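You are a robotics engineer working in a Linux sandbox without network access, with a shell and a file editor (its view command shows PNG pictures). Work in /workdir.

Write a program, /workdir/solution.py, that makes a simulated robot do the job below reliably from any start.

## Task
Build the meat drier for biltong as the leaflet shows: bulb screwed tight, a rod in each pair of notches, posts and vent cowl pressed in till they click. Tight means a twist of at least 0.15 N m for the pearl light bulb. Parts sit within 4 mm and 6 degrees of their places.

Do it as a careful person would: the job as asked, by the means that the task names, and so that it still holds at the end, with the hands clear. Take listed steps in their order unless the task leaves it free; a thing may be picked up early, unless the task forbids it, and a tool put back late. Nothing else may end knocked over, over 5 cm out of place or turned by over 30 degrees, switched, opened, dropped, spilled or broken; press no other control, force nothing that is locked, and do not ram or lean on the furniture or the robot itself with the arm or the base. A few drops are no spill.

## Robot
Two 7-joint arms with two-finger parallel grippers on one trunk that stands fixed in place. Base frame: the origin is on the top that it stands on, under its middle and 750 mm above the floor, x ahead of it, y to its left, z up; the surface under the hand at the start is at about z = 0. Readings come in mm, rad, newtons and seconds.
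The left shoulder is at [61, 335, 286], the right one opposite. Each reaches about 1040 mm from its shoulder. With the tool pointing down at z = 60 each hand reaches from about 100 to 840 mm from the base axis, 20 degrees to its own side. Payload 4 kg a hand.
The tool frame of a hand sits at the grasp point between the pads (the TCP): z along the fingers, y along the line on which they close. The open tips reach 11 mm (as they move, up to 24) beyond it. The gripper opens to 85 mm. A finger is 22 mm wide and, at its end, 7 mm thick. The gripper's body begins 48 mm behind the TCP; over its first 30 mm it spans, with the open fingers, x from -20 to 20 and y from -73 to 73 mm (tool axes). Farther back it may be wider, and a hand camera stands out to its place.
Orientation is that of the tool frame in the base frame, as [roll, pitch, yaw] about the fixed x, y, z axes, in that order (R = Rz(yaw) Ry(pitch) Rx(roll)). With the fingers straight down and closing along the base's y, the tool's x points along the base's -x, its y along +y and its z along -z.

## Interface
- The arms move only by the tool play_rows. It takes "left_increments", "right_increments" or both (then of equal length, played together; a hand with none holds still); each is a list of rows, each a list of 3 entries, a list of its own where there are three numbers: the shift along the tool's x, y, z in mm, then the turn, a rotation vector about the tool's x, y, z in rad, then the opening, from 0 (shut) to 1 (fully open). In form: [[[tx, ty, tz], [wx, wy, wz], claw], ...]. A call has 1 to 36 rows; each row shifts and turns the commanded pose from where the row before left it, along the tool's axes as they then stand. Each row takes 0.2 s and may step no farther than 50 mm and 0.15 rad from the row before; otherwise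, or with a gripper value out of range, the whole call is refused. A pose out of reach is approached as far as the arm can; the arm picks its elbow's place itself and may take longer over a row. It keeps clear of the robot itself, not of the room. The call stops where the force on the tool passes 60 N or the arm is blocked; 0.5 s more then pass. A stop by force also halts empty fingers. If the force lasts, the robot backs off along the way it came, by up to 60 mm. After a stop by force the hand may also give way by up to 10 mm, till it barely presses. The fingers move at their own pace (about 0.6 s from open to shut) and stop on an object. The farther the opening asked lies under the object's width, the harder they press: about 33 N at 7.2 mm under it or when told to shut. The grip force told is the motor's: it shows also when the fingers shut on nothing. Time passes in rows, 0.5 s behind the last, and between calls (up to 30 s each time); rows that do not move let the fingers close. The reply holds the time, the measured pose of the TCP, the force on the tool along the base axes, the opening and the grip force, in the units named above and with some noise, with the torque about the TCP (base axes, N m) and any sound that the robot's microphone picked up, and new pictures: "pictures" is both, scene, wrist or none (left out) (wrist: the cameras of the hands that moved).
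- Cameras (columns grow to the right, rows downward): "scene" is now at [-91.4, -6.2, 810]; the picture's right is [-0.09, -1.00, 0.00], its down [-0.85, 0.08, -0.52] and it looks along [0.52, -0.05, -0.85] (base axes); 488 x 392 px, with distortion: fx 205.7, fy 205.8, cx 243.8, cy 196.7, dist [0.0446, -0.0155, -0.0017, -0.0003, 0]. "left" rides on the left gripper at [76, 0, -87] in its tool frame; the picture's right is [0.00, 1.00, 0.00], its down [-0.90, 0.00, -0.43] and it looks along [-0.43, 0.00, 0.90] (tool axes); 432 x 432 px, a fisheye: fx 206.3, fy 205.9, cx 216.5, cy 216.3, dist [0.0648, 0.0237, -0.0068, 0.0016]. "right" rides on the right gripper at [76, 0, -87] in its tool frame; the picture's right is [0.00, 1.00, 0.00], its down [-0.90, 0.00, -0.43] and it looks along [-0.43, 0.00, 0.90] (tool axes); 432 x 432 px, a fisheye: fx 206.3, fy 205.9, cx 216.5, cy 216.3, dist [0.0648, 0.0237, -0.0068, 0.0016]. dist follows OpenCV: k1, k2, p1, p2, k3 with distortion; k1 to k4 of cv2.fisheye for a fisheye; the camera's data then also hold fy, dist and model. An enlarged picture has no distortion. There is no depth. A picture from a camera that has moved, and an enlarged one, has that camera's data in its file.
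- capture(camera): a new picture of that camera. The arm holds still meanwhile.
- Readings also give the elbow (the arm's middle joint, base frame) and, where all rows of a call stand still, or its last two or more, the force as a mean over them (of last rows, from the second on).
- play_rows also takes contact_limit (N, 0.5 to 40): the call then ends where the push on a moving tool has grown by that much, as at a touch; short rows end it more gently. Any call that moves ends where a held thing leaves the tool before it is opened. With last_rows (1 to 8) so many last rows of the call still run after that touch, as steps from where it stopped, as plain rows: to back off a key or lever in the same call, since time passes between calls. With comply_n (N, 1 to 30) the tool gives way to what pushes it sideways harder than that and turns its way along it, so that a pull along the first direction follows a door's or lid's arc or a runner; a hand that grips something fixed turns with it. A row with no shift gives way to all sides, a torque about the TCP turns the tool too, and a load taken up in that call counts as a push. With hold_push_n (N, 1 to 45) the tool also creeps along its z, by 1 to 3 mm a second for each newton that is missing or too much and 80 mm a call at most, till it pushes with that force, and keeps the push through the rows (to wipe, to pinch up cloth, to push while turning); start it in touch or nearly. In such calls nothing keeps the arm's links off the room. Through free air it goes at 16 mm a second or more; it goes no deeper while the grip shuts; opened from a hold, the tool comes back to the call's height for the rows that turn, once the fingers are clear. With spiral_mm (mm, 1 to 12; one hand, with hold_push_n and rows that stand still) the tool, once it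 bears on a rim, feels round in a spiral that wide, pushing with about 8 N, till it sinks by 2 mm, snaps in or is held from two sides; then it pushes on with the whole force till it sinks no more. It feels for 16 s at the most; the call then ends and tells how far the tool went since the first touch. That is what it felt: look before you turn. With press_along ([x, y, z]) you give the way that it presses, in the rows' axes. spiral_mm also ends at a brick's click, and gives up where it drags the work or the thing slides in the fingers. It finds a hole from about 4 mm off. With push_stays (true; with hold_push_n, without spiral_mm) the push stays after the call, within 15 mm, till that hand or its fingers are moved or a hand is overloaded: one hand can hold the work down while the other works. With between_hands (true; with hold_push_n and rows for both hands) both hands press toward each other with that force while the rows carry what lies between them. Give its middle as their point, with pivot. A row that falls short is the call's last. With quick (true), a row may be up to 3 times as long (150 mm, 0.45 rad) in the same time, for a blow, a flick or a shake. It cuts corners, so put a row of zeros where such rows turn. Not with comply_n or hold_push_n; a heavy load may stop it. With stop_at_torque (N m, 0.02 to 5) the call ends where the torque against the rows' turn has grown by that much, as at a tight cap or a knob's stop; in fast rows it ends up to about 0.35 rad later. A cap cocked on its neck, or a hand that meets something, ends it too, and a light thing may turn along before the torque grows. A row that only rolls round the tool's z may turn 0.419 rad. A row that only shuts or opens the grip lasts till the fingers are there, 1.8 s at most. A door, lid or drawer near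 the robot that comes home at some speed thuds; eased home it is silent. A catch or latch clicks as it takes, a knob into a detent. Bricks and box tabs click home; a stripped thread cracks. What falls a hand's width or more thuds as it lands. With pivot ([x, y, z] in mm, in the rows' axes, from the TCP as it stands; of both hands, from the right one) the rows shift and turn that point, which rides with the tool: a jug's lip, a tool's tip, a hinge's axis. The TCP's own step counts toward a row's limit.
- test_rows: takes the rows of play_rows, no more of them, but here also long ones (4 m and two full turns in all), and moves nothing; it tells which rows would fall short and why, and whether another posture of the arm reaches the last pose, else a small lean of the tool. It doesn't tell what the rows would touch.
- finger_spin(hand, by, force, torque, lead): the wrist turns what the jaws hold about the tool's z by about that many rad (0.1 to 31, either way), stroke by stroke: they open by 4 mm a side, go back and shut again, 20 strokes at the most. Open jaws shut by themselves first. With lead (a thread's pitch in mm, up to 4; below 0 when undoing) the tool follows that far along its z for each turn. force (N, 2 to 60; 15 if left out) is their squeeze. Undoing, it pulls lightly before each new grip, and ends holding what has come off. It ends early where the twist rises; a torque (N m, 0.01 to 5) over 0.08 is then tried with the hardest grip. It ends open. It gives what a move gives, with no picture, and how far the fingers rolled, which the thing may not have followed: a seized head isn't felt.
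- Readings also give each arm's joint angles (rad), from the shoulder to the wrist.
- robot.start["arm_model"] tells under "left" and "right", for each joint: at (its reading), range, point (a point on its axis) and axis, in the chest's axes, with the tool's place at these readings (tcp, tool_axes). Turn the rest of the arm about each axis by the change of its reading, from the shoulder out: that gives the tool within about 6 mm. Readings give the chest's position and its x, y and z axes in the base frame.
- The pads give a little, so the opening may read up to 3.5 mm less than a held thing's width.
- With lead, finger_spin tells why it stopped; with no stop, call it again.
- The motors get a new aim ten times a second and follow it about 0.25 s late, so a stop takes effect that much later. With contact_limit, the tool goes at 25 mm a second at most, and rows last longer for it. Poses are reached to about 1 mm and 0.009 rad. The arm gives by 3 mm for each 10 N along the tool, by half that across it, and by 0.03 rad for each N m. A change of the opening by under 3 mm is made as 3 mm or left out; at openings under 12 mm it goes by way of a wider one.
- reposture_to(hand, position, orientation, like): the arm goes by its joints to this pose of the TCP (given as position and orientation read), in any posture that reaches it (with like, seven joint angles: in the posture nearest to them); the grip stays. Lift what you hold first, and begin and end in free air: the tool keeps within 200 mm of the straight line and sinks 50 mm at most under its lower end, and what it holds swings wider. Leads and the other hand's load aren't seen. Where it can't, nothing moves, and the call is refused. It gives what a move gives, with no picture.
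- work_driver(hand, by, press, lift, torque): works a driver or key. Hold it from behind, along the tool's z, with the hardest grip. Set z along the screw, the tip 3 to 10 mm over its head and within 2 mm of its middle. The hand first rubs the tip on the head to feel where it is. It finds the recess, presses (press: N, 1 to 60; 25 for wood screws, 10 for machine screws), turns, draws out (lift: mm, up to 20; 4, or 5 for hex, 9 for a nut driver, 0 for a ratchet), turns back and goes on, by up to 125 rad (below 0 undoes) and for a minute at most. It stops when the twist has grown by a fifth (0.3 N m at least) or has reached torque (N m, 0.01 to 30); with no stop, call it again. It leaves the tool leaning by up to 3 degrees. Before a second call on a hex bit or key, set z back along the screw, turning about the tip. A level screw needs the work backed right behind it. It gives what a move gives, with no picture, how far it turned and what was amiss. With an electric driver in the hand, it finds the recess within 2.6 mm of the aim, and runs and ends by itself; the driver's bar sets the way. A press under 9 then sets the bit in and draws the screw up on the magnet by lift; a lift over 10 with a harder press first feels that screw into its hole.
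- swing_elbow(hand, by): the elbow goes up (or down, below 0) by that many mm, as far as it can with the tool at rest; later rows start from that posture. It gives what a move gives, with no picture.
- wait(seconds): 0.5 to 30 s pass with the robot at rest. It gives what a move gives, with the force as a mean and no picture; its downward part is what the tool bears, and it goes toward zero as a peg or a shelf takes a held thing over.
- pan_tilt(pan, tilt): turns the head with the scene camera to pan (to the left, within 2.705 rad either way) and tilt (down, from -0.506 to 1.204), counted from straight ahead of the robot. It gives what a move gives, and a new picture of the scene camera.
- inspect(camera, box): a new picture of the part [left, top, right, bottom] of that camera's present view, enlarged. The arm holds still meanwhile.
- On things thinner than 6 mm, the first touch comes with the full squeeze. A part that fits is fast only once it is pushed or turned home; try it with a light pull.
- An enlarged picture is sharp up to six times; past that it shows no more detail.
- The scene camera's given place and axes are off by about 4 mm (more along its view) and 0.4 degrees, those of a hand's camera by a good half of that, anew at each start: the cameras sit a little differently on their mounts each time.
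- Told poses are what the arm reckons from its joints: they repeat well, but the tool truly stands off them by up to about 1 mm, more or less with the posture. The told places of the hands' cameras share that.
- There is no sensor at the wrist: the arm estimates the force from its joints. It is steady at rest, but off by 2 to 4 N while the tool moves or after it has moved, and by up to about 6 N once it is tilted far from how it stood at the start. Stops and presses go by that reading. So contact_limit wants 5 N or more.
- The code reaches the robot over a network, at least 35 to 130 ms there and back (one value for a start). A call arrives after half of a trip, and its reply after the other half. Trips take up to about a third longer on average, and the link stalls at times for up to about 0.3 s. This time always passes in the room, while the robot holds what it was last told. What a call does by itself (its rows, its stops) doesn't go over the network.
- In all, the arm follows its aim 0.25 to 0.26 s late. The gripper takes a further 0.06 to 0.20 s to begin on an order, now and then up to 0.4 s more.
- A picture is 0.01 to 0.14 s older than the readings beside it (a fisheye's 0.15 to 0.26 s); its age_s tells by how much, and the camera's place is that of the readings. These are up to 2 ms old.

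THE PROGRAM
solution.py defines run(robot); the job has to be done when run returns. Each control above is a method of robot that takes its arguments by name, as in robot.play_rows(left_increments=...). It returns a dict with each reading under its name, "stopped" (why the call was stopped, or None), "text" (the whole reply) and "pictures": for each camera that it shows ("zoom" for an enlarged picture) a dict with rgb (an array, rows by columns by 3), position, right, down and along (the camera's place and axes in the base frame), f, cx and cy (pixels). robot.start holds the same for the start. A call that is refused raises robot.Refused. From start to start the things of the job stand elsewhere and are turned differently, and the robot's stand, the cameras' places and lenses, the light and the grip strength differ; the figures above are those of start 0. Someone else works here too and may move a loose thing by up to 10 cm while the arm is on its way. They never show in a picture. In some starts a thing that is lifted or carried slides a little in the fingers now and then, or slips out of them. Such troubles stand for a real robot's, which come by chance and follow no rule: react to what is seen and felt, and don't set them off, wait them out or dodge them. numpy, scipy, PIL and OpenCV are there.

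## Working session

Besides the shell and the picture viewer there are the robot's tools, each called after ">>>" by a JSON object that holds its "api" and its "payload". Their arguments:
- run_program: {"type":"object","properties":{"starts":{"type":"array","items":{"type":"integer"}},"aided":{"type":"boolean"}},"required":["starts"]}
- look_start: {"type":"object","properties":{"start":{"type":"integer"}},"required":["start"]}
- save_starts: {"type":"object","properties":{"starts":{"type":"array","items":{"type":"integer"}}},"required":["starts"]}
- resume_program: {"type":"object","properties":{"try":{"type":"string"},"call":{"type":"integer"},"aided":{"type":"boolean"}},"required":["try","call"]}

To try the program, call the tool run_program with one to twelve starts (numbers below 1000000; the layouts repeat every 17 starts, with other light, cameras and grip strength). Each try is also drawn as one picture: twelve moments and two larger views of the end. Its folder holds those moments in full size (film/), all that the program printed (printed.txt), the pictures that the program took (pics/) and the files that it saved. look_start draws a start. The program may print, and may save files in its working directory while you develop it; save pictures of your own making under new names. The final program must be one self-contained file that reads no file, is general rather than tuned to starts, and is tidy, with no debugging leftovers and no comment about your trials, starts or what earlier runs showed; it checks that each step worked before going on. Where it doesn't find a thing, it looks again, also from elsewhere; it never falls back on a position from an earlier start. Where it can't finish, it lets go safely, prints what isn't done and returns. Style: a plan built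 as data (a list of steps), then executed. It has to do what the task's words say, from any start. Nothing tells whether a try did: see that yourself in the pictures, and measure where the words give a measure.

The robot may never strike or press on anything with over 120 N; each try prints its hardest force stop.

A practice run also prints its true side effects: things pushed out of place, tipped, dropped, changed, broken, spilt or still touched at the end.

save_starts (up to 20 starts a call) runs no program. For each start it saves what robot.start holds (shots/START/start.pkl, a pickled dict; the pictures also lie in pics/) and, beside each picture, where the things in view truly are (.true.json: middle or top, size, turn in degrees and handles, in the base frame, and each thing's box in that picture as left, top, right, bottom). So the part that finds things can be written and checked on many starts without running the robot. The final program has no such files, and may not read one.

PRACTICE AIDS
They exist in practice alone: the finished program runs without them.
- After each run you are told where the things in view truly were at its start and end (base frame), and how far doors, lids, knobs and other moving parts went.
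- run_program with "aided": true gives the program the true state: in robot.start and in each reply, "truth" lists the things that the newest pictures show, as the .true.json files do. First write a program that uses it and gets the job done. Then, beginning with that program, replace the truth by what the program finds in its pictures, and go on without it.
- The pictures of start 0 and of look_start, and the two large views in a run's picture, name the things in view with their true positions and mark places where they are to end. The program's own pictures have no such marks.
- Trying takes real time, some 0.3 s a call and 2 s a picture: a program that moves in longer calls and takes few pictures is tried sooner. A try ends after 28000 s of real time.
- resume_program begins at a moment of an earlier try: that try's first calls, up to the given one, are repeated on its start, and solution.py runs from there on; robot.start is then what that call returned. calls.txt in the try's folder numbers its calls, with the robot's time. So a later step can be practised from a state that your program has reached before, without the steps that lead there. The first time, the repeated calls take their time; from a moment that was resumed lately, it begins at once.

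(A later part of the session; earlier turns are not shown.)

>>> {"api": "run_program", "payload": {"starts": [153,154,157,158,159,161,162,163,164,165,166,167], "aided": true}}

```text
start 153: the program ran to its end; ended at 1376 s after 794 calls; force stops 0; side effects: none; picture: runs/060_start153/film.png
truly, at the start (base frame, mm): bulb guard middle [598.0, -371.0, 59.0], turned 135.0 degrees; end panel middle [285.0, 19.0, 111.0], turned 135.0 degrees; clear side pane middle [203.0, 101.0, 111.0], turned 135.0 degrees; end panel middle [246.0, 58.0, 111.0], turned 135.0 degrees; clear side pane middle [161.0, 143.0, 111.0], turned 135.0 degrees; hanging rod middle [527.0, -52.0, 28.0], turned 135.0 degrees; hanging rod middle [557.0, -22.0, 28.0], turned 135.0 degrees; hanging rod middle [587.0, 7.0, 28.0], turned 135.0 degrees; drier lid middle [775.0, -280.0, 29.0], turned 153.0 degrees; pearl light bulb middle [527.0, -314.0, 47.0], turned 135.0 degrees; corner post middle [410.0, 156.0, 121.0], turned 135.0 degrees; corner post middle [370.0, 195.0, 121.0], turned 135.0 degrees; corner post middle [331.0, 235.0, 121.0], turned 135.0 degrees; corner post middle [291.0, 274.0, 121.0], turned 135.0 degrees; vent cowl middle [699.0, -482.0, 28.0], turned 77.0 degrees; meat drier leaflet middle [421.0, -469.0, 133.0], turned 127.0 degrees
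truly, at the end (base frame, mm): bulb guard middle [438.0, -140.0, 87.0], turned 132.0 degrees; end panel middle [378.0, -73.0, 139.0], turned 132.0 degrees; clear side pane middle [393.0, -179.0, 139.0], turned -138.0 degrees; end panel middle [498.0, -206.0, 139.0], turned 132.0 degrees; clear side pane middle [483.0, -100.0, 139.0], turned -138.0 degrees; hanging rod middle [463.0, -118.0, 218.0], turned 132.0 degrees; hanging rod middle [439.0, -139.0, 218.0], turned 132.0 degrees; hanging rod middle [415.0, -160.0, 218.0], turned 132.0 degrees; drier lid middle [437.0, -140.0, 248.0], turned 132.0 degrees; pearl light bulb middle [437.0, -140.0, 83.0], turned 135.0 degrees; corner post middle [542.0, -167.0, 131.0], turned 132.0 degrees; corner post middle [453.0, -247.0, 131.0], turned 131.0 degrees; corner post middle [422.0, -33.0, 131.0], turned 132.0 degrees; corner post middle [333.0, -114.0, 131.0], turned 132.0 degrees; vent cowl middle [437.0, -140.0, 270.0], turned 75.0 degrees; drier base middle [437.0, -140.0, 40.0], turned 132.0 degrees
real 1887s cpu 223s calls 794 pics 396 mem 294

start 154: the program ran to its end; ended at 1392 s after 841 calls; force stops 0; side effects: none; picture: runs/060_start154/film.png
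truly, at the start (base frame, mm): bulb guard middle [598.0, -371.0, 59.0], turned 135.0 degrees; end panel middle [285.0, 19.0, 111.0], turned 135.0 degrees; clear side pane middle [203.0, 101.0, 111.0], turned 135.0 degrees; end panel middle [246.0, 58.0, 111.0], turned 135.0 degrees; clear side pane middle [161.0, 143.0, 111.0], turned 135.0 degrees; hanging rod middle [527.0, -52.0, 28.0], turned 135.0 degrees; hanging rod middle [557.0, -22.0, 28.0], turned 135.0 degrees; hanging rod middle [587.0, 7.0, 28.0], turned 135.0 degrees; drier lid middle [752.0, -273.0, 29.0], turned -47.0 degrees; pearl light bulb middle [582.0, -287.0, 31.0], turned 22.0 degrees; corner post middle [410.0, 156.0, 121.0], turned 135.0 degrees; corner post middle [370.0, 195.0, 121.0], turned 135.0 degrees; corner post middle [331.0, 235.0, 121.0], turned 135.0 degrees; corner post middle [291.0, 274.0, 121.0], turned 135.0 degrees; vent cowl middle [668.0, -442.0, 28.0], turned 135.0 degrees; drier board middle [484.0, -95.0, 18.0], turned 135.0 degrees
truly, at the end (base frame, mm): bulb guard middle [439.0, -141.0, 87.0], turned 134.0 degrees; end panel middle [376.0, -76.0, 139.0], turned 135.0 degrees; clear side pane middle [396.0, -183.0, 139.0], turned -135.0 degrees; end panel middle [503.0, -204.0, 139.0], turned 135.0 degrees; clear side pane middle [481.0, -99.0, 139.0], turned -135.0 degrees; hanging rod middle [462.0, -118.0, 218.0], turned 135.0 degrees; hanging rod middle [440.0, -140.0, 218.0], turned 135.0 degrees; hanging rod middle [416.0, -163.0, 218.0], turned 135.0 degrees; drier lid middle [439.0, -141.0, 248.0], turned -45.0 degrees; pearl light bulb middle [439.0, -141.0, 83.0], turned -57.0 degrees; corner post middle [545.0, -163.0, 131.0], turned 135.0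 degrees; corner post middle [460.0, -248.0, 131.0], turned 135.0 degrees; corner post middle [418.0, -35.0, 131.0], turned 135.0 degrees; corner post middle [333.0, -120.0, 131.0], turned 135.0 degrees; vent cowl middle [439.0, -141.0, 270.0], turned 134.0 degrees; meat drier leaflet middle [430.0, -483.0, 133.0], turned 130.0 degrees
real 1948s cpu 244s calls 841 pics 432 mem 296

start 157: the program ran to its end; ended at 1376 s after 881 calls; force stops 0; side effects: none; picture: runs/060_start157/film.png
truly, at the start (base frame, mm): bulb guard middle [598.0, -371.0, 59.0], turned 135.0 degrees; end panel middle [285.0, 19.0, 111.0], turned 135.0 degrees; clear side pane middle [203.0, 101.0, 111.0], turned 135.0 degrees; end panel middle [246.0, 58.0, 111.0], turned 135.0 degrees; clear side pane middle [161.0, 143.0, 111.0], turned 135.0 degrees; hanging rod middle [527.0, -52.0, 28.0], turned 135.0 degrees; hanging rod middle [557.0, -22.0, 28.0], turned 135.0 degrees; hanging rod middle [587.0, 7.0, 28.0], turned 135.0 degrees; drier lid middle [760.0, -268.0, 29.0], turned 46.0 degrees; pearl light bulb middle [584.0, -267.0, 31.0], turned -110.0 degrees; corner post middle [410.0, 156.0, 121.0], turned 135.0 degrees; corner post middle [370.0, 195.0, 121.0], turned 135.0 degrees; corner post middle [331.0, 235.0, 121.0], turned 135.0 degrees; corner post middle [291.0, 274.0, 121.0], turned 135.0 degrees; vent cowl middle [737.0, -488.0, 22.0], turned -69.0 degrees; meat drier leaflet middle [439.0, -461.0, 133.0], turned 132.0 degrees
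truly, at the end (base frame, mm): bulb guard middle [439.0, -142.0, 87.0], turned 130.0 degrees; end panel middle [376.0, -76.0, 139.0], turned 135.0 degrees; clear side pane middle [395.0, -182.0, 139.0], turned -136.0 degrees; end panel middle [502.0, -205.0, 139.0], turned 134.0 degrees; clear side pane middle [480.0, -99.0, 139.0], turned -135.0 degrees; hanging rod middle [462.0, -118.0, 218.0], turned 135.0 degrees; hanging rod middle [439.0, -140.0, 218.0], turned 134.0 degrees; hanging rod middle [416.0, -164.0, 218.0], turned 134.0 degrees; drier lid middle [438.0, -141.0, 248.0], turned 135.0 degrees; pearl light bulb middle [438.0, -141.0, 83.0], turned -76.0 degrees; corner post middle [544.0, -164.0, 131.0], turned 134.0 degrees; corner post middle [459.0, -248.0, 131.0], turned 135.0 degrees; corner post middle [418.0, -35.0, 131.0], turned 134.0 degrees; corner post middle [332.0, -119.0, 131.0], turned 134.0 degrees; vent cowl middle [438.0, -141.0, 270.0], turned -140.0 degrees; drier base middle [438.0, -141.0, 40.0], turned 134.0 degrees
real 2051s cpu 270s calls 881 pics 447 mem 294

start 158: the program ran to its end; ended at 1525 s after 941 calls; force stops 0; side effects: none; picture: runs/060_start158/film.png
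truly, at the start (base frame, mm): bulb guard middle [608.0, -405.0, 59.0], turned 45.0 degrees; end panel middle [285.0, 19.0, 111.0], turned 135.0 degrees; clear side pane middle [203.0, 101.0, 111.0], turned 135.0 degrees; end panel middle [246.0, 58.0, 111.0], turned 135.0 degrees; clear side pane middle [161.0, 143.0, 111.0], turned 135.0 degrees; hanging rod middle [527.0, -52.0, 28.0], turned 135.0 degrees; hanging rod middle [557.0, -22.0, 28.0], turned 135.0 degrees; hanging rod middle [587.0, 7.0, 28.0], turned 135.0 degrees; drier lid middle [732.0, -272.0, 29.0], turned 135.0 degrees; pearl light bulb middle [569.0, -352.0, 31.0], turned -94.0 degrees; corner post middle [410.0, 156.0, 121.0], turned 135.0 degrees; corner post middle [370.0, 195.0, 121.0], turned 135.0 degrees; corner post middle [331.0, 235.0, 121.0], turned 135.0 degrees; corner post middle [291.0, 274.0, 121.0], turned 135.0 degrees; vent cowl middle [740.0, -483.0, 22.0], turned -52.0 degrees; meat drier leaflet middle [436.0, -474.0, 133.0], turned 140.0 degrees
truly, at the end (base frame, mm): bulb guard middle [439.0, -142.0, 87.0], turned 45.0 degrees; end panel middle [376.0, -77.0, 139.0], turned 135.0 degrees; clear side pane middle [397.0, -184.0, 139.0], turned -135.0 degrees; end panel middle [503.0, -205.0, 139.0], turned 135.0 degrees; clear side pane middle [480.0, -99.0, 139.0], turned -135.0 degrees; hanging rod middle [462.0, -118.0, 218.0], turned 135.0 degrees; hanging rod middle [440.0, -141.0, 218.0], turned 135.0 degrees; hanging rod middle [417.0, -163.0, 218.0], turned 135.0 degrees; drier lid middle [440.0, -141.0, 248.0], turned 135.0 degrees; pearl light bulb middle [439.0, -141.0, 83.0], turned -3.0 degrees; corner post middle [545.0, -163.0, 131.0], turned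 135.0 degrees; corner post middle [460.0, -247.0, 131.0], turned 135.0 degrees; corner post middle [417.0, -35.0, 131.0], turned 135.0 degrees; corner post middle [333.0, -120.0, 131.0], turned 135.0 degrees; vent cowl middle [440.0, -141.0, 270.0], turned -87.0 degrees; drier base middle [439.0, -141.0, 40.0], turned 135.0 degrees
lay rod 3 in its notches: the rod slipped out of the fingers
lay rod 3 in its notches: the fingers did not close on the rod
real 2111s cpu 260s calls 941 pics 462 mem 293

start 159: the program ran to its end; ended at 1374 s after 878 calls; force stops 0; side effects: none; picture: runs/060_start159/film.png
truly, at the start (base frame, mm): bulb guard middle [608.0, -393.0, 59.0], turned -54.0 degrees; end panel middle [285.0, 19.0, 111.0], turned 135.0 degrees; clear side pane middle [203.0, 101.0, 111.0], turned 135.0 degrees; end panel middle [246.0, 58.0, 111.0], turned 135.0 degrees; clear side pane middle [161.0, 143.0, 111.0], turned 135.0 degrees; hanging rod middle [527.0, -52.0, 28.0], turned 135.0 degrees; hanging rod middle [557.0, -22.0, 28.0], turned 135.0 degrees; hanging rod middle [587.0, 7.0, 28.0], turned 135.0 degrees; drier lid middle [732.0, -272.0, 29.0], turned 135.0 degrees; pearl light bulb middle [552.0, -276.0, 31.0], turned -62.0 degrees; corner post middle [410.0, 156.0, 121.0], turned 135.0 degrees; corner post middle [370.0, 195.0, 121.0], turned 135.0 degrees; corner post middle [331.0, 235.0, 121.0], turned 135.0 degrees; corner post middle [291.0, 274.0, 121.0], turned 135.0 degrees; vent cowl middle [702.0, -463.0, 28.0], turned 49.0 degrees; meat drier leaflet middle [433.0, -447.0, 133.0], turned 135.0 degrees
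truly, at the end (base frame, mm): bulb guard middle [439.0, -141.0, 87.0], turned -56.0 degrees; end panel middle [376.0, -76.0, 139.0], turned 135.0 degrees; clear side pane middle [396.0, -182.0, 139.0], turned -135.0 degrees; end panel middle [502.0, -204.0, 139.0], turned 135.0 degrees; clear side pane middle [482.0, -99.0, 139.0], turned -135.0 degrees; hanging rod middle [462.0, -119.0, 218.0], turned 135.0 degrees; hanging rod middle [440.0, -140.0, 218.0], turned 135.0 degrees; hanging rod middle [417.0, -162.0, 218.0], turned 135.0 degrees; drier lid middle [438.0, -141.0, 248.0], turned 134.0 degrees; pearl light bulb middle [439.0, -141.0, 83.0], turned -95.0 degrees; corner post middle [544.0, -163.0, 131.0], turned 135.0 degrees; corner post middle [459.0, -247.0, 131.0], turned 134.0 degrees; corner post middle [418.0, -35.0, 131.0], turned 135.0 degrees; corner post middle [333.0, -119.0, 131.0], turned 135.0 degrees; vent cowl middle [438.0, -141.0, 270.0], turned 48.0 degrees; meat drier leaflet middle [433.0, -447.0, 133.0], turned 135.0 degrees
real 1997s cpu 253s calls 877 pics 445 mem 293

start 161: the program ran to its end; ended at 1363 s after 835 calls; force stops 0; side effects: none; picture: runs/060_start161/film.png
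truly, at the start (base frame, mm): bulb guard middle [615.0, -345.0, 59.0], turned -153.0 degrees; end panel middle [285.0, 19.0, 111.0], turned 135.0 degrees; clear side pane middle [203.0, 101.0, 111.0], turned 135.0 degrees; end panel middle [246.0, 58.0, 111.0], turned 135.0 degrees; clear side pane middle [161.0, 143.0, 111.0], turned 135.0 degrees; hanging rod middle [527.0, -52.0, 28.0], turned 135.0 degrees; hanging rod middle [557.0, -22.0, 28.0], turned 135.0 degrees; hanging rod middle [587.0, 7.0, 28.0], turned 135.0 degrees; drier lid middle [732.0, -272.0, 29.0], turned 135.0 degrees; pearl light bulb middle [563.0, -291.0, 31.0], turned 79.0 degrees; corner post middle [410.0, 156.0, 121.0], turned 135.0 degrees; corner post middle [370.0, 195.0, 121.0], turned 135.0 degrees; corner post middle [331.0, 235.0, 121.0], turned 135.0 degrees; corner post middle [291.0, 274.0, 121.0], turned 135.0 degrees; vent cowl middle [714.0, -435.0, 28.0], turned 123.0 degrees; meat drier leaflet middle [460.0, -474.0, 133.0], turned 136.0 degrees
truly, at the end (base frame, mm): bulb guard middle [438.0, -140.0, 87.0], turned -156.0 degrees; end panel middle [375.0, -76.0, 139.0], turned 135.0 degrees; clear side pane middle [397.0, -184.0, 139.0], turned 45.0 degrees; end panel middle [503.0, -204.0, 139.0], turned 135.0 degrees; clear side pane middle [481.0, -98.0, 139.0], turned 45.0 degrees; hanging rod middle [462.0, -117.0, 218.0], turned 135.0 degrees; hanging rod middle [441.0, -140.0, 218.0], turned 135.0 degrees; hanging rod middle [416.0, -161.0, 218.0], turned 135.0 degrees; drier lid middle [439.0, -141.0, 248.0], turned 135.0 degrees; pearl light bulb middle [439.0, -141.0, 83.0], turned -62.0 degrees; corner post middle [545.0, -162.0, 131.0], turned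 135.0 degrees; corner post middle [460.0, -247.0, 131.0], turned 135.0 degrees; corner post middle [417.0, -35.0, 131.0], turned 135.0 degrees; corner post middle [333.0, -120.0, 131.0], turned 135.0 degrees; vent cowl middle [439.0, -141.0, 270.0], turned 126.0 degrees; drier base middle [439.0, -141.0, 40.0], turned 135.0 degrees
real 1892s cpu 231s calls 835 pics 429 mem 293

start 162: the program ran to its end; ended at 1363 s after 856 calls; force stops 0; side effects: none; picture: runs/060_start162/film.png
truly, at the start (base frame, mm): bulb guard middle [598.0, -371.0, 59.0], turned 135.0 degrees; end panel middle [285.0, 19.0, 111.0], turned 135.0 degrees; clear side pane middle [203.0, 101.0, 111.0], turned 135.0 degrees; end panel middle [246.0, 58.0, 111.0], turned 135.0 degrees; clear side pane middle [161.0, 143.0, 111.0], turned 135.0 degrees; hanging rod middle [527.0, -52.0, 28.0], turned 135.0 degrees; hanging rod middle [557.0, -22.0, 28.0], turned 135.0 degrees; hanging rod middle [587.0, 7.0, 28.0], turned 135.0 degrees; drier lid middle [778.0, -281.0, 29.0], turned 32.0 degrees; pearl light bulb middle [578.0, -262.0, 31.0], turned 31.0 degrees; corner post middle [410.0, 156.0, 121.0], turned 135.0 degrees; corner post middle [370.0, 195.0, 121.0], turned 135.0 degrees; corner post middle [331.0, 235.0, 121.0], turned 135.0 degrees; corner post middle [291.0, 274.0, 121.0], turned 135.0 degrees; vent cowl middle [668.0, -442.0, 28.0], turned 135.0 degrees; meat drier leaflet middle [443.0, -448.0, 133.0], turned 134.0 degrees
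truly, at the end (base frame, mm): bulb guard middle [439.0, -142.0, 87.0], turned 136.0 degrees; end panel middle [375.0, -77.0, 139.0], turned 135.0 degrees; clear side pane middle [396.0, -185.0, 139.0], turned -135.0 degrees; end panel middle [502.0, -204.0, 139.0], turned 135.0 degrees; clear side pane middle [481.0, -100.0, 139.0], turned -135.0 degrees; hanging rod middle [462.0, -120.0, 218.0], turned 135.0 degrees; hanging rod middle [441.0, -142.0, 218.0], turned 135.0 degrees; hanging rod middle [416.0, -163.0, 218.0], turned 135.0 degrees; drier lid middle [437.0, -142.0, 248.0], turned -45.0 degrees; pearl light bulb middle [438.0, -142.0, 83.0], turned -59.0 degrees; corner post middle [544.0, -163.0, 131.0], turned 135.0 degrees; corner post middle [459.0, -248.0, 131.0], turned 135.0 degrees; corner post middle [417.0, -35.0, 131.0], turned 135.0 degrees; corner post middle [332.0, -120.0, 131.0], turned 135.0 degrees; vent cowl middle [437.0, -142.0, 270.0], turned 136.0 degrees; drier base middle [438.0, -142.0, 40.0], turned 135.0 degrees
real 1972s cpu 249s calls 856 pics 436 mem 293

start 163: the program ran to its end; ended at 192 s after 104 calls; force stops 0; side effects: none; picture: runs/060_start163/film.png
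truly, at the start (base frame, mm): bulb guard middle [569.0, -293.0, 59.0], turned -34.0 degrees; end panel middle [285.0, 19.0, 111.0], turned 135.0 degrees; clear side pane middle [203.0, 101.0, 111.0], turned 135.0 degrees; end panel middle [246.0, 58.0, 111.0], turned 135.0 degrees; clear side pane middle [161.0, 143.0, 111.0], turned 135.0 degrees; hanging rod middle [527.0, -52.0, 28.0], turned 135.0 degrees; hanging rod middle [557.0, -22.0, 28.0], turned 135.0 degrees; hanging rod middle [587.0, 7.0, 28.0], turned 135.0 degrees; drier lid middle [732.0, -272.0, 29.0], turned 135.0 degrees; pearl light bulb middle [732.0, -487.0, 24.0], turned 83.0 degrees; corner post middle [410.0, 156.0, 121.0], turned 135.0 degrees; corner post middle [370.0, 195.0, 121.0], turned 135.0 degrees; corner post middle [331.0, 235.0, 121.0], turned 135.0 degrees; corner post middle [291.0, 274.0, 121.0], turned 135.0 degrees; vent cowl middle [636.0, -372.0, 28.0], turned -19.0 degrees; meat drier leaflet middle [454.0, -465.0, 133.0], turned 131.0 degrees
truly, at the end (base frame, mm): bulb guard middle [569.0, -293.0, 59.0], turned -34.0 degrees; end panel middle [285.0, 19.0, 111.0], turned 135.0 degrees; clear side pane middle [203.0, 101.0, 111.0], turned 135.0 degrees; end panel middle [246.0, 58.0, 111.0], turned 135.0 degrees; clear side pane middle [161.0, 143.0, 111.0], turned 135.0 degrees; hanging rod middle [527.0, -52.0, 28.0], turned 135.0 degrees; hanging rod middle [557.0, -22.0, 28.0], turned 135.0 degrees; hanging rod middle [587.0, 7.0, 28.0], turned 135.0 degrees; drier lid middle [732.0, -272.0, 29.0], turned 135.0 degrees; pearl light bulb middle [732.0, -487.0, 24.0], turned 83.0 degrees; corner post middle [410.0, 156.0, 121.0], turned 135.0 degrees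; corner post middle [370.0, 195.0, 121.0], turned 135.0 degrees; corner post middle [331.0, 235.0, 121.0], turned 135.0 degrees; corner post middle [291.0, 274.0, 121.0], turned 135.0 degrees; vent cowl middle [636.0, -372.0, 28.0], turned -19.0 degrees
Stopped, because the bulb is nowhere to be seen. Not done: screw in the bulb; set the guard over the bulb; press in post 1; press in post 2; press in post 3; press in post 4; slide in end panel 1; slide in end panel 2; slide in clear pane 1; slide in clear pane 2; lay rod 1 in its notches; lay rod 2 in its notches; lay rod 3 in its notches; set the lid on the posts; press in the vent cowl
real 562s cpu 95s calls 104 pics 67 mem 294

start 164: the program ran to its end; ended at 1356 s after 828 calls; force stops 0; side effects: none; picture: runs/060_start164/film.png
truly, at the start (base frame, mm): bulb guard middle [637.0, -183.0, 59.0], turned 49.0 degrees; end panel middle [285.0, 19.0, 111.0], turned 135.0 degrees; clear side pane middle [203.0, 101.0, 111.0], turned 135.0 degrees; end panel middle [246.0, 58.0, 111.0], turned 135.0 degrees; clear side pane middle [161.0, 143.0, 111.0], turned 135.0 degrees; hanging rod middle [527.0, -52.0, 28.0], turned 135.0 degrees; hanging rod middle [557.0, -22.0, 28.0], turned 135.0 degrees; hanging rod middle [587.0, 7.0, 28.0], turned 135.0 degrees; drier lid middle [784.0, -295.0, 29.0], turned -32.0 degrees; pearl light bulb middle [547.0, -277.0, 31.0], turned 18.0 degrees; corner post middle [410.0, 156.0, 121.0], turned 135.0 degrees; corner post middle [370.0, 195.0, 121.0], turned 135.0 degrees; corner post middle [331.0, 235.0, 121.0], turned 135.0 degrees; corner post middle [291.0, 274.0, 121.0], turned 135.0 degrees; vent cowl middle [679.0, -465.0, 28.0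], turned -158.0 degrees; meat drier leaflet middle [422.0, -484.0, 133.0], turned 142.0 degrees
truly, at the end (base frame, mm): bulb guard middle [438.0, -141.0, 87.0], turned 50.0 degrees; end panel middle [376.0, -75.0, 139.0], turned 134.0 degrees; clear side pane middle [395.0, -182.0, 139.0], turned -136.0 degrees; end panel middle [502.0, -205.0, 139.0], turned 134.0 degrees; clear side pane middle [481.0, -98.0, 139.0], turned -136.0 degrees; hanging rod middle [463.0, -117.0, 218.0], turned 134.0 degrees; hanging rod middle [439.0, -139.0, 218.0], turned 134.0 degrees; hanging rod middle [416.0, -162.0, 218.0], turned 134.0 degrees; drier lid middle [438.0, -140.0, 248.0], turned -46.0 degrees; pearl light bulb middle [438.0, -141.0, 83.0], turned -39.0 degrees; corner post middle [544.0, -164.0, 131.0], turned 134.0 degrees; corner post middle [458.0, -247.0, 131.0], turned 134.0 degrees; corner post middle [419.0, -35.0, 131.0], turned 134.0 degrees; corner post middle [333.0, -118.0, 131.0], turned 134.0 degrees; vent cowl middle [438.0, -140.0, 270.0], turned -162.0 degrees; drier base middle [438.0, -141.0, 40.0], turned 134.0 degrees
real 1930s cpu 245s calls 827 pics 413 mem 295

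start 165: the program ran to its end; ended at 1382 s after 862 calls; force stops 0; side effects: none; picture: runs/060_start165/film.png
truly, at the start (base frame, mm): bulb guard middle [598.0, -371.0, 59.0], turned 135.0 degrees; end panel middle [285.0, 19.0, 111.0], turned 135.0 degrees; clear side pane middle [203.0, 101.0, 111.0], turned 135.0 degrees; end panel middle [246.0, 58.0, 111.0], turned 135.0 degrees; clear side pane middle [161.0, 143.0, 111.0], turned 135.0 degrees; hanging rod middle [527.0, -52.0, 28.0], turned 135.0 degrees; hanging rod middle [557.0, -22.0, 28.0], turned 135.0 degrees; hanging rod middle [587.0, 7.0, 28.0], turned 135.0 degrees; drier lid middle [708.0, -261.0, 29.0], turned -59.0 degrees; pearl light bulb middle [298.0, -224.0, 19.0], turned 126.0 degrees; corner post middle [410.0, 156.0, 121.0], turned 135.0 degrees; corner post middle [370.0, 195.0, 121.0], turned 135.0 degrees; corner post middle [331.0, 235.0, 121.0], turned 135.0 degrees; corner post middle [291.0, 274.0, 121.0], turned 135.0 degrees; vent cowl middle [668.0, -442.0, 28.0], turned 135.0 degrees; meat drier leaflet middle [469.0, -476.0, 133.0], turned 137.0 degrees
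truly, at the end (base frame, mm): bulb guard middle [439.0, -140.0, 87.0], turned 129.0 degrees; end panel middle [375.0, -76.0, 139.0], turned 135.0 degrees; clear side pane middle [397.0, -183.0, 139.0], turned 45.0 degrees; end panel middle [503.0, -203.0, 139.0], turned 135.0 degrees; clear side pane middle [481.0, -97.0, 139.0], turned -135.0 degrees; hanging rod middle [463.0, -119.0, 218.0], turned 135.0 degrees; hanging rod middle [440.0, -140.0, 218.0], turned 135.0 degrees; hanging rod middle [418.0, -162.0, 218.0], turned 135.0 degrees; drier lid middle [438.0, -140.0, 248.0], turned -45.0 degrees; pearl light bulb middle [439.0, -141.0, 83.0], turned -91.0 degrees; corner post middle [545.0, -162.0, 131.0], turned 135.0 degrees; corner post middle [460.0, -247.0, 131.0], turned 135.0 degrees; corner post middle [417.0, -35.0, 131.0], turned 135.0 degrees; corner post middle [333.0, -119.0, 131.0], turned 135.0 degrees; vent cowl middle [438.0, -140.0, 270.0], turned 138.0 degrees; drier base middle [439.0, -141.0, 40.0], turned 135.0 degrees
set the lid on the posts: the lid does not show where it was
real 1958s cpu 233s calls 862 pics 435 mem 292

start 166: the program ran to its end; ended at 1424 s after 836 calls; force stops 0; side effects: none; picture: runs/060_start166/film.png
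truly, at the start (base frame, mm): bulb guard middle [613.0, -406.0, 59.0], turned 142.0 degrees; end panel middle [285.0, 19.0, 111.0], turned 135.0 degrees; clear side pane middle [203.0, 101.0, 111.0], turned 135.0 degrees; end panel middle [246.0, 58.0, 111.0], turned 135.0 degrees; clear side pane middle [161.0, 143.0, 111.0], turned 135.0 degrees; hanging rod middle [527.0, -52.0, 28.0], turned 135.0 degrees; hanging rod middle [557.0, -22.0, 28.0], turned 135.0 degrees; hanging rod middle [587.0, 7.0, 28.0], turned 135.0 degrees; drier lid middle [704.0, -259.0, 29.0], turned -28.0 degrees; pearl light bulb middle [527.0, -314.0, 47.0], turned 135.0 degrees; corner post middle [410.0, 156.0, 121.0], turned 135.0 degrees; corner post middle [370.0, 195.0, 121.0], turned 135.0 degrees; corner post middle [331.0, 235.0, 121.0], turned 135.0 degrees; corner post middle [291.0, 274.0, 121.0], turned 135.0 degrees; vent cowl middle [767.0, -463.0, 16.0], turned -57.0 degrees; meat drier leaflet middle [430.0, -464.0, 133.0], turned 127.0 degrees
truly, at the end (base frame, mm): bulb guard middle [439.0, -140.0, 87.0], turned 139.0 degrees; end panel middle [376.0, -76.0, 139.0], turned 134.0 degrees; clear side pane middle [396.0, -183.0, 139.0], turned -136.0 degrees; end panel middle [502.0, -204.0, 139.0], turned 134.0 degrees; clear side pane middle [481.0, -98.0, 139.0], turned -136.0 degrees; hanging rod middle [462.0, -118.0, 218.0], turned 134.0 degrees; hanging rod middle [440.0, -140.0, 218.0], turned 134.0 degrees; hanging rod middle [417.0, -162.0, 218.0], turned 134.0 degrees; drier lid middle [438.0, -141.0, 248.0], turned -46.0 degrees; pearl light bulb middle [438.0, -141.0, 83.0], turned 137.0 degrees; corner post middle [544.0, -163.0, 131.0], turned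 134.0 degrees; corner post middle [459.0, -247.0, 131.0], turned 134.0 degrees; corner post middle [418.0, -35.0, 131.0], turned 134.0 degrees; corner post middle [333.0, -119.0, 131.0], turned 135.0 degrees; vent cowl middle [438.0, -141.0, 270.0], turned -61.0 degrees; drier base middle [438.0, -141.0, 40.0], turned 134.0 degrees
set the lid on the posts: the lid does not show where it was
real 1904s cpu 232s calls 836 pics 417 mem 294

start 167: the program ran to its end; ended at 1384 s after 862 calls; force stops 0; side effects: none; picture: runs/060_start167/film.png
truly, at the start (base frame, mm): bulb guard middle [617.0, -364.0, 59.0], turned -180.0 degrees; end panel middle [285.0, 19.0, 111.0], turned 135.0 degrees; clear side pane middle [203.0, 101.0, 111.0], turned 135.0 degrees; end panel middle [246.0, 58.0, 111.0], turned 135.0 degrees; clear side pane middle [161.0, 143.0, 111.0], turned 135.0 degrees; hanging rod middle [527.0, -52.0, 28.0], turned 135.0 degrees; hanging rod middle [557.0, -23.0, 28.0], turned 135.0 degrees; hanging rod middle [587.0, 7.0, 28.0], turned 135.0 degrees; drier lid middle [787.0, -261.0, 29.0], turned -139.0 degrees; pearl light bulb middle [568.0, -252.0, 31.0], turned 37.0 degrees; corner post middle [410.0, 156.0, 121.0], turned 135.0 degrees; corner post middle [371.0, 195.0, 121.0], turned 135.0 degrees; corner post middle [331.0, 235.0, 121.0], turned 135.0 degrees; corner post middle [291.0, 274.0, 121.0], turned 135.0 degrees; vent cowl middle [714.0, -477.0, 28.0], turned 114.0 degrees; drier board middle [484.0, -95.0, 18.0], turned 135.0 degrees
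truly, at the end (base frame, mm): bulb guard middle [440.0, -141.0, 87.0], turned 176.0 degrees; end panel middle [375.0, -77.0, 139.0], turned 135.0 degrees; clear side pane middle [395.0, -183.0, 139.0], turned 45.0 degrees; end panel middle [503.0, -204.0, 139.0], turned 135.0 degrees; clear side pane middle [482.0, -99.0, 139.0], turned 45.0 degrees; hanging rod middle [462.0, -118.0, 218.0], turned 135.0 degrees; hanging rod middle [440.0, -140.0, 218.0], turned 135.0 degrees; hanging rod middle [417.0, -162.0, 218.0], turned 135.0 degrees; drier lid middle [438.0, -141.0, 248.0], turned 135.0 degrees; pearl light bulb middle [439.0, -141.0, 83.0], turned -116.0 degrees; corner post middle [545.0, -162.0, 131.0], turned 135.0 degrees; corner post middle [460.0, -247.0, 131.0], turned 135.0 degrees; corner post middle [418.0, -35.0, 131.0], turned 135.0 degrees; corner post middle [333.0, -120.0, 131.0], turned 135.0 degrees; vent cowl middle [438.0, -141.0, 270.0], turned 114.0 degrees; meat drier leaflet middle [425.0, -458.0, 133.0], turned 138.0 degrees
real 1960s cpu 253s calls 861 pics 446 mem 293
```

```bash
cd /workdir && python3 rep.py 060 300 | head -60; head -c 6000 runs/060_start163/printed.txt
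```

```text
060_start153 done 15 8:E[-1,-1,-4],slid,E[0,0,5]
060_start154 done 15 9:E[0,0,5]
060_start157 done 15 12:reach | 14:seek,aside,repick
060_start158 done 15 0:aside,repick | 3:slid | 6:slid | 8:slid,E[0,0,7] | 9:slid,E[0,0,-5] | 12:"the rod slipped out of the fingers",repick,"the fingers did not close on the rod",repick,E[-1,0,-11],slid,E[-1,0,-5],slid | 14:seek,aside,repick
060_start159 done 15 5:reach,slid,slid,E[-1,4,15],slid | 8:slid,E[-1,1,7],slid,slid | 9:slid,E[-1,-2,7] | 10:E[-3,0,-2]
060_start161 done 15 8:E[3,0,2]
060_start162 done 15 9:E[-1,3,0],slid
060_start163 done 0 0:seek,Stopped, because the bulb is nowhere to be seen. Not done: s
060_start164 done 15 5:reach
060_start165 done 15 5:slid | 9:E[0,0,4],E[0,0,4],slid | 13:MOVED lid,"the lid does not show where it was",seek,repick
060_start166 done 15 13:MOVED lid,"the lid does not show where it was",repick | 14:aside,repick
060_start167 done 15 0:seek | 9:E[1,3,1],E[1,3,1],E[3,1,1],E[3,1,0]
Stopped, because the bulb is nowhere to be seen. Not done: screw in the bulb; set the guard over the bulb; press in post 1; press in post 2; press in post 3; press in post 4; slide in end panel 1; slide in end panel 2; slide in clear pane 1; slide in clear pane 2; lay rod 1 in its notches; lay rod 2 in its notches; lay rod 3 in its notches; set the lid on the posts; press in the vent cowl
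real 562s cpu 95s calls 104 pics 67 mem 294
```

View /workdir/runs/060_start163/film.png

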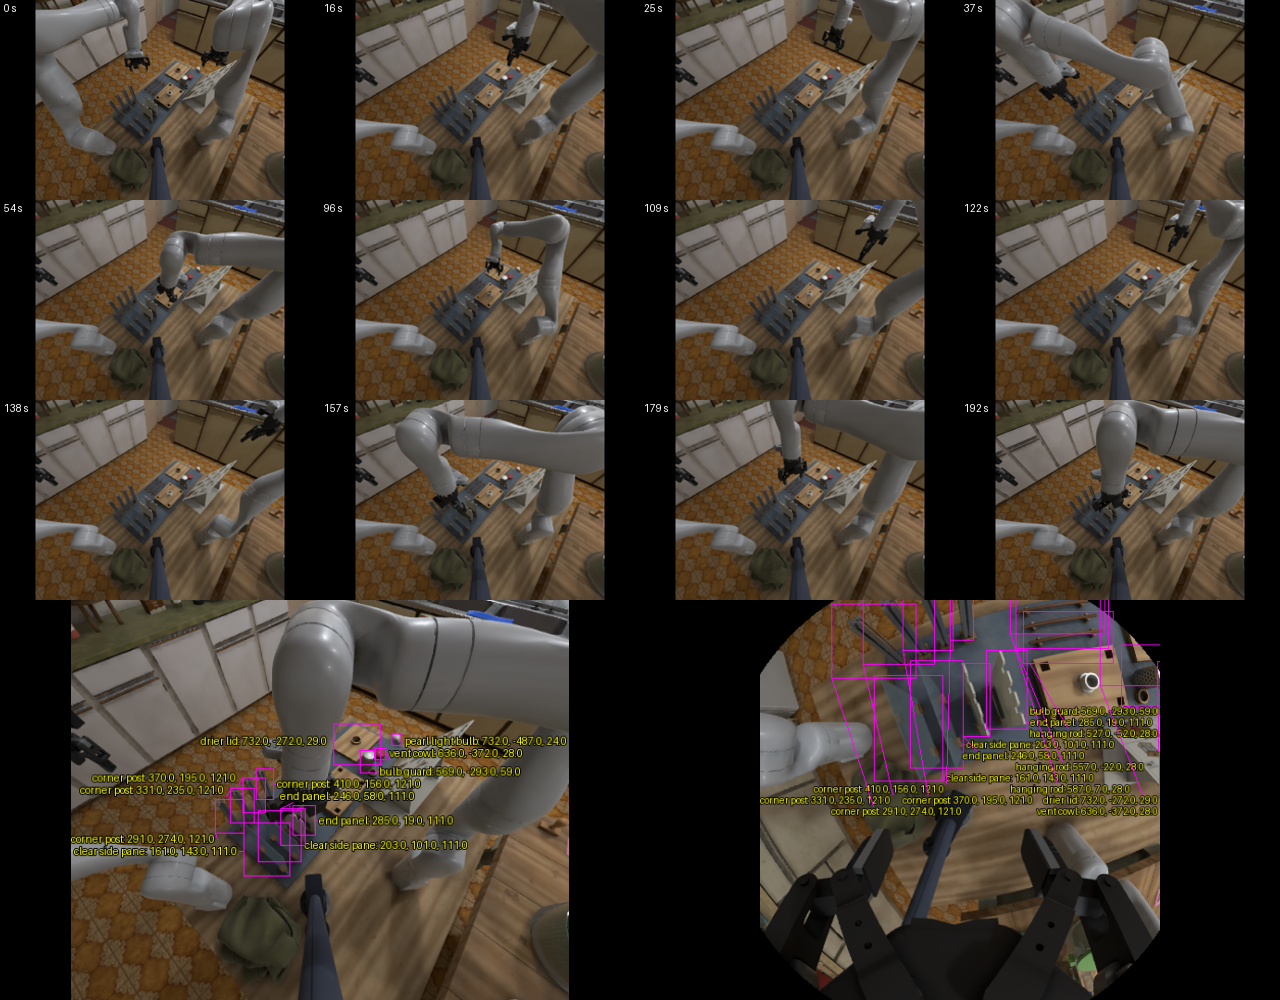

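```bash
cd /workdir && cat src/f_seeker.py
```

```text
# ---------------------------------------------------------------- looking for the things

class Seeker(Mover):
    """Takes pictures and finds the things in them."""

    def __init__(self, robot):
        super().__init__(robot)
        self.lenses = {camera: Picture(robot.start['pictures'][camera], np.zeros(6)) for camera in ('scene', 'right')}
        self.hand_camera = inverse(self.arm.pose) @ self.lenses['right'].told

    def take(self, points=None, camera='right'):
        """A new picture, enlarged to the part that holds the points."""
        arm, lens = self.arm, self.lenses[camera]
        self.lenses['right'].told = arm.pose @ self.hand_camera
        pixels = np.array([(0, 0), lens.size]) if points is None else lens.project(points)
        low, high = np.clip([pixels.min(0) - 5, pixels.max(0) + 5], 0, lens.size)
        half = max(*(high - low), 64) / 2
        if half < 150:
            middle = np.clip((low + high) / 2, half, lens.size - half)
            box = np.rint(np.r_[middle - half, middle + half]).astype(int).tolist()
            data = self.robot.inspect(camera=camera, box=box)['pictures']['zoom']
        else:
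            data = self.robot.capture(camera=camera)['pictures'][camera]
        boxes = [(arm.pose @ pose, size) for pose, size in hand_boxes(np.clip(arm.width, 0, 85))]
        joints = arm.pose[:3, 3] - 140 * arm.pose[:3, 2], arm.wrist(arm.pose), arm.reply['right_elbow'], arm.shoulder
        for a, b in zip(joints, joints[1:]):
            link = moved(turn(swing(Z, b - a + 1e-6)), (a + b) / 2)
            boxes.append((link, np.array([45, 45, np.linalg.norm(b - a) / 2])))
        return Picture(data, lens.mount, boxes)

    def close_up(self, points, half):
        """An enlarged picture of that one of some points which is nearest to the hand's camera."""
        eye = apply(self.arm.pose, self.hand_camera[:3, 3])
        return self.take(points[np.linalg.norm(points - eye, axis=1).argmin()] + corners([-half] * 3, [half] * 3))

    def shade(self, pictures, thing):
        """Tells the pictures which other things may hide a thing."""
        solids = [(other.pose @ other.kind.solid[0], other.kind.solid[1]) for other in self.things
                  if other.kind.solid and other is not thing]
        for picture in pictures:
            picture.boxes = picture.arm_boxes + solids

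    def fit(self, thing, pictures, doubt, pose=None, pivot=None, shape=None):
        self.shade(pictures, thing)
        return locate(shape or thing.kind.shape, thing.pose if pose is None else pose, pictures, doubt, pivot)

    def view(self, target, distance, side=(0, 0, 0), yaw=None, thing=None):
        """Takes the hand's camera to where it sees a point from above, and from as far to one side as can be."""
        relief, arm, options = self.relief(), self.arm, []
        hiding = self.relief(thing)
        yaw = arm.split(arm.aim)[0] if yaw is None else yaw
        inward = unit((arm.shoulder - target) * (1, 1, 0))
        for bend, far in itertools.product((0, .25, .5, .9, -.4), (1, .8, 1.25, 1.6)):
            way = unit(Z + side + inward * bend)
            line = target + way * spread(.2, 1, .02)[:, None] * distance * far
            cost = 4 * abs(bend) + 4 * abs(np.log(far)) + 3 * (hiding.gap(line, 5) < 0)
            for turned, share in itertools.product(range(-180, 180, 30), (0, .5, 1)):
                lean = swing(Z, way) * share
                pose = hand_pose((0, 0, 0), yaw + turned, lean)
                x, y, z = -way @ pose[:3, :3]
                askew = np.hypot(np.degrees(np.arctan2(x, z)) / 10, np.degrees(np.arctan2(y, z)) / 25)
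                pose = moved(pose, line[-1] - apply(pose, self.hand_camera[:3, 3]))
                if askew < 2.2:
                    options.append((cost + askew ** 2 / 2 + np.linalg.norm(lean) / 30
                                    + abs(arm.split(pose)[0] - yaw) / 90, pose))
        hand = hand_points(round(arm.opening))
        for _, pose in sorted(options, key=lambda option: option[0]):
            if self.room(relief, pose, arm.opening) == 0 and relief.gap(apply(pose, hand), 15) > 20:
                return self.travel(pose)
        raise Trouble('there is no place to look from')

    def views(self, target, radius, count, thing=None, first=90):
        """Pictures of what lies round a point, from some sides."""
        pictures = []
        for azimuth in self.arm.bearing(target) + first + np.arange(count) * 360 / count:
            self.view(target, max(250, 110 + 2 * radius), .36 * turn(Z * azimuth)[:3, 0], thing=thing)
            eye = apply(self.arm.pose, self.hand_camera[:3, 3])
            pictures.append(self.take(apply(moved(turn(swing(Z, eye - target)), target), circle(radius, 0))))
        return pictures

    def survey(self, attempt=0):
        """Wide and enlarged pictures from along the whole board, with the hand turned anew at each attempt."""
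        wide, enlarged = [], []
        yaw = (heading(self.board.pose) + 80) % 180 - 260 + (0, 70, -50)[attempt]
        for x in spread(-340, 340, 170):
            self.view(apply(self.board.pose, X * x), 470, yaw=yaw)
            wide.append(self.take())
            enlarged += [self.take(apply(self.board.pose, oblong(135, 130, 0, x * 1.08, y))) for y in (-100, 120)]
        return wide, enlarged

    def calibrate(self, pictures):
        """Works out how the hand's camera really sits on its mount, from views of the base."""
        mount = self.lenses['right'].mount
        pose = upright((*self.base.pose[:2, 3], BASE_LEVEL), heading(self.base.pose))

        def arrange(values):
            mount[:] = values[6:]
            return nudged(pose, values[:6])

        doubt = (3, 3, .05, .02, .02, 1, 2, 2, 2, .3, .3, .3)
        self.base.pose = solve(BASE_AND_HOLDER, pictures, arrange, doubt, 6, (7, 7, 2, 0, 0, .7))

    def sight_in(self):
        """Corrects the scene camera's pose so that it shows the things where the hand's camera has found them."""
        self.travel(hand_pose((420, -420, 420), -135))
        things = [t for t in self.things if t.kind in (BOARD_KIND, BASE_KIND, LID_KIND, END_KIND, POST_KIND)]
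        marks = [thing.kind.shape.marks_at(thing.pose) for thing in things]
        lines, mount = Shape(marks=marks), self.lenses['scene'].mount
        pictures = [self.take(np.vstack(part)[:, 0], 'scene') for part in (marks, marks[1:2], marks[2:3], marks[3:])]
        self.shade(pictures, None)
        seen, _ = locate(lines, np.eye(4), pictures[:1], (4, 4, 6, .4, .4, .4), pictures[0].pose)
        change = inverse(pictures[0].told) @ inverse(seen) @ pictures[0].pose

        def arrange(values):
            mount[:] = np.r_[change[:3, 3], turn_of(change)] + values
            return np.eye(4)

        solve(lines, pictures, arrange, (4, 4, 6, .4, .4, .4), 2.5)

    def candidates(self, thing, pictures, middle, half):
        """Poses that a thing may have in an oblong round a pose, for one way of resting after another."""
        kind = thing.kind
        step = max(3, (kind.token or kind.shape).radius / 22)
        places = apply(middle, lattice(*(spread(-h, h, step) for h in half), [0]))
        places[:, 2] = Relief([other for other in self.things if other is not thing
                               and other.kind in (BOARD_KIND, BASE_KIND, LID_KIND)]).height(places)
        yaws = turns(round(np.clip(kind.shape.radius / 2.2, 16, 48)))
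        for rest in kind.rests:
            self.shade(pictures, thing)
            attitudes = [rest] if kind.round and rest[2, 2] > .99 else [yaw @ rest for yaw in yaws]
            if not kind.token:
                yield scan(kind.shape, pictures, places, attitudes, 5, 30, max(2.5, step * .6))
                continue
            spots = scan(kind.token, pictures, places, [frame(rest[:3, 3])], 3, 30)
            found = [narrow(kind.token, spot, pictures, (3, 3, 3, 0, 0, 0))[:3, 3] for spot in spots]
            yield [max((frame(place, attitude[:3, :3]) for attitude in attitudes),
                       key=lambda pose: rate(kind.shape, pose, pictures, 2, count=60)[0])
                   for spot, place in zip(spots, found) if abs(place[2] - spot[2, 3]) < 13]

    def detect(self, thing, pictures, middle, half):
        """The poses at which pictures of an oblong round a pose seem to show a thing, the likeliest first."""
        kind, found = thing.kind, []
        tilt = min(10, 300 / kind.shape.radius) if kind.grasps else 0
        for guesses in self.candidates(thing, pictures, middle, half):
            fits = [self.fit(thing, pictures, (4, 4, 3, tilt, tilt, 4), guess) for guess in guesses]
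            found += [(match, pose) for pose, match in fits if match > kind.sure and self.possible(thing, pose)]
            if any(match > kind.sure + .2 for match, _ in found):
                break
        return [self.at_rest(thing, pose) for _, pose in sorted(found, key=lambda f: -f[0])]

    def hovering(self, kind, pose):
        """How far a thing at a pose would be above the board or the table."""
        body = apply(pose, kind.body)
        on_board = np.all(abs(apply(inverse(self.board.pose), body)[:, :2]) < BOARD_HALF, axis=1)
        return (body[:, 2] - BOARD_THICK * on_board).min()

    def possible(self, thing, pose):
        """Whether a thing can be at a pose: not sunk into the board, under the leaflet or where another one is."""
        middle = apply(pose, thing.kind.shape.middle)
        others = [t for t in self.things if t is not thing and (t.seat is None or t.kind is thing.kind)]
        return self.hovering(thing.kind, pose) > -9 and not any(
            np.linalg.norm(other.middle - middle) < 12 or other.kind is LEAFLET_KIND
            and np.linalg.norm((apply(other.pose, other.kind.body) - middle)[:, :2], axis=1).min() < 3
            for other in others)

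    def at_rest(self, thing, pose):
        """A fitted pose put right by how things rest: a bulb that stands with nothing to lean on is upright."""
        if thing.kind is BULB_KIND and pose[2, 2] > .5:
            others = Relief([other for other in self.things if other is not thing])
            if others.gap(pose[:3, 3] + circle(26, -30), 2) > 0:
                return frame(pose[:3, 3])
        return levelled(thing.kind, pose)

    def or_tipped(self, bulb, fit, pictures):
        """A fit of the bulb, or another one if the pictures clearly show its cap pointing another way."""
        centre, ways = fit[0][:3, 3], np.eye(3)
        guesses = [upright(centre, yaw) @ turn(Y * tilt) for tilt in range(0, 109, 12)
                   for yaw in spread(0, 360, 12 / max(np.sin(np.radians(tilt)), .01))[1:]]
        guess = max((pose for pose in guesses if angle(pose[:3, 2], fit[0][:3, 2]) > 15),
                    key=lambda pose: evidence(BULB, pose, pictures, ways, 1.5))
        other = self.fit(bulb, pictures, (.5, .5, .5, 5, 5, 5), guess, frame(centre))
        own, rival = (evidence(BULB, pose, pictures, ways) for pose, _ in (fit, other))
        return other if rival > max(1.12 * own, own + 48) else fit

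    def right_way_round(self, pose):
        """The pose of a guard that lies, or the same end for end: that one with no holes next to its open end."""
        across = spread(-12, 12, 1)
        arc = np.outer(across, unit(np.cross(Z, pose[:3, 2]))) + np.outer(np.sqrt(28.3 ** 2 - across ** 2), Z)

        def speckle(guess):
            band = apply(guess, np.outer(spread(4, 15, .5), Z))[:, None] + arc
            return sum(picture.at(picture.tones, picture.project(band)).std(0).mean() for picture in self.pictures)

        return min(pose, pose @ shift(0, 0, 89) @ turn(X * 180), key=speckle)

    def confirm(self, thing, unsure=False):
        """Looks at a thing from two sides, others after a miss, and refines its pose; returns whether it is there."""
        kind, shape = thing.kind, thing.kind.shape
        self.pictures = self.views(thing.middle, shape.radius + 20, 2, thing, 90 + 55 * thing.misses)
        tilts = [min(6, 200 / shape.radius)] * 3
        pose, match = self.fit(thing, self.pictures, (3, 3, 3 if unsure else .4, *tilts))
        drop = self.hovering(kind, thing.pose)
        if unsure and drop < 60:
            lower, other = self.fit(thing, self.pictures, (6, 6, .4, *tilts), moved(thing.pose, -Z * drop))
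            pose, match = (lower, other) if other > .94 * match and self.possible(thing, lower) else (pose, match)
        if match < kind.sure + .1:
            shifts = lattice(spread(-30, 30, 2), spread(-30, 30, 2), [0])
            guess = moved(thing.pose, shifts[rate(shape, thing.pose, self.pictures, 1.5, shifts=shifts).argmax()])
            beside, other = self.fit(thing, self.pictures, (2, 2, .4, *tilts), guess)
            pose, match = (beside, other) if other > match + .1 and self.possible(thing, beside) else (pose, match)
        if kind is BULB_KIND and unsure:
            pose, match = self.or_tipped(thing, (pose, match), self.pictures)
        if kind is GUARD_KIND and abs(pose[2, 2]) < .5:
            pose = self.right_way_round(pose)
        if match < kind.sure * (.8 if unsure else 1) or not self.possible(thing, pose):
            thing.misses += 1
            return False
        thing.pose = self.at_rest(thing, pose)
        return True

    def seek(self, thing):
        """Finds a thing that is not where it was, first nearby and then all over the board and round it."""
        near, thing.hidden = thing.middle * (1, 1, 0) + Z * 50, False
        for radius, count in ((140, 3), (260, 4), (None, 0), (None, 1)):
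            if radius:
                pictures = self.views(near, min(radius + thing.kind.shape.radius / 2, 220), count, thing, 30)
                found = self.detect(thing, pictures, frame(near), (radius, radius))
            else:
                found = self.detect(thing, sum(self.survey(count), []), self.board.pose, np.add(BOARD_HALF, 170))
            for thing.pose in found[:3]:
                if self.confirm(thing, True):
                    return
        raise Lost(f'the {thing.kind.name} is nowhere to be seen')

    def find_board(self):
        for yaw, y in ((-135, -250), (-45, -400), (-180, 0)):
            self.move(hand_pose((420, y, 400), yaw), rest=1)
            pose, match = board_in([self.take(camera='scene'), self.take()])
            if match > BOARD_KIND.sure:
                self.board = Thing(BOARD_KIND, pose)
                return self.things.append(self.board)
        raise Lost('the board is nowhere to be seen')

    def find(self, kind, pictures, beyond):
        """Adds a thing that lies on the board or up to some way beyond it."""
        thing = Thing(kind, self.board.pose)
        for attempt in range(3):
            pictures = sum(self.survey(attempt), []) if attempt else pictures
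            found = self.detect(thing, pictures, self.board.pose, np.add(BOARD_HALF, beyond) + 60 * attempt)
            if found:
                thing.pose = found[0]
                self.things.append(thing)
                return thing
        raise Lost(f'the {kind.name} is nowhere to be seen')

    def view_base(self, pictures, distance, sides):
        """Calibrates the hand's camera on some pictures and on new ones of the base; returns them all."""
        pictures = list(pictures)
        for side, yaw in sides:
            self.view(self.base.middle, distance, .45 * side, yaw + self.arm.bearing(self.base.middle))
            pictures.append(self.take(apply(self.base.pose, oblong(*np.add(BASE_HALF, 10), 0))))
        self.calibrate(pictures)
        return pictures

    def find_loose(self, wide, enlarged):
        """Adds the leaflet and the parts that may lie anywhere."""
        self.find(LEAFLET_KIND, wide, (160, 250))
        for kind, beyond in ((LID_KIND, 60), (GUARD_KIND, 60), (COWL_KIND, 130)):
            self.find(kind, wide + enlarged, beyond)
        bulb, ring = self.find(BULB_KIND, wide + enlarged, 130), Thing(RING_KIND, self.board.pose)
        under_bulb = [shift(*bulb.pose[:2, 3], BOARD_THICK)] if bulb.pose[2, 2] > .9 else []
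        for ring.pose in (under_bulb or self.detect(ring, wide + enlarged, self.board.pose, BOARD_HALF))[:1]:
            self.things.append(ring)

    def find_stock(self, pictures):
        """Adds the parts in the board's stands, racks and cradles, which also tell just how the board lies."""
        fits = []
        for board in (self.board.pose, self.board.pose @ turn(Z * 180)):
            shifts = lattice(spread(-90, 90, 2), spread(-12, 12, 2), [0]) @ board[:3, :3].T
            guess = moved(board, shifts[rate(STOCKED_BOARD, board, pictures, 1.5, shifts=shifts, count=300).argmax()])
            fits.append(self.fit(self.board, pictures, (2, 2, 0, 0, 0, .3), guess, shape=STOCKED_BOARD))
        self.board.pose = max(fits, key=lambda fit: fit[1])[0]
        parts = [Thing(kind, self.board.pose @ pose) for kind, pose in STOCK]
        for part in parts:
            pose, match = self.fit(part, pictures, (2, 2, 0, 1, 1, 1))
            part.pose = levelled(part.kind, pose) if match > part.kind.sure else part.pose
        self.things += parts

    def find_all(self):
        """Finds the board and everything on and round it, and calibrates the cameras; anew if the base is moved."""
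        for _ in range(3):
            self.things, self.base, self.unseen, self.lenses['right'].mount[:] = [], None, TALLEST, 0
            self.find_board()
            wide, enlarged = self.survey()
            self.board.pose = self.fit(self.board, wide, (8, 8, 0, 0, 0, 1))[0]
            self.base = self.find(BASE_KIND, wide + enlarged, 0)
            views = self.view_base(enlarged, 420, ((X, -120), (-X, -270), (Y, -200), (-Y, -50)))
            self.board.pose = self.fit(self.board, wide + enlarged, (3, 3, 0, 0, 0, .5))[0]
            self.find_stock(enlarged)
            self.find_loose(wide, enlarged)
            self.unseen = 0
            views = self.view_base(views, 200, ((X / 1.5, -60), (-X / 1.5, -240)))
            if min(quality(BASE, self.base.pose, [view]) for view in views[-6:]) > .6:
                return self.sight_in()
            self.travel(hand_pose((420, -250, 400), -135))
        raise Lost('the base does not show clearly')
```

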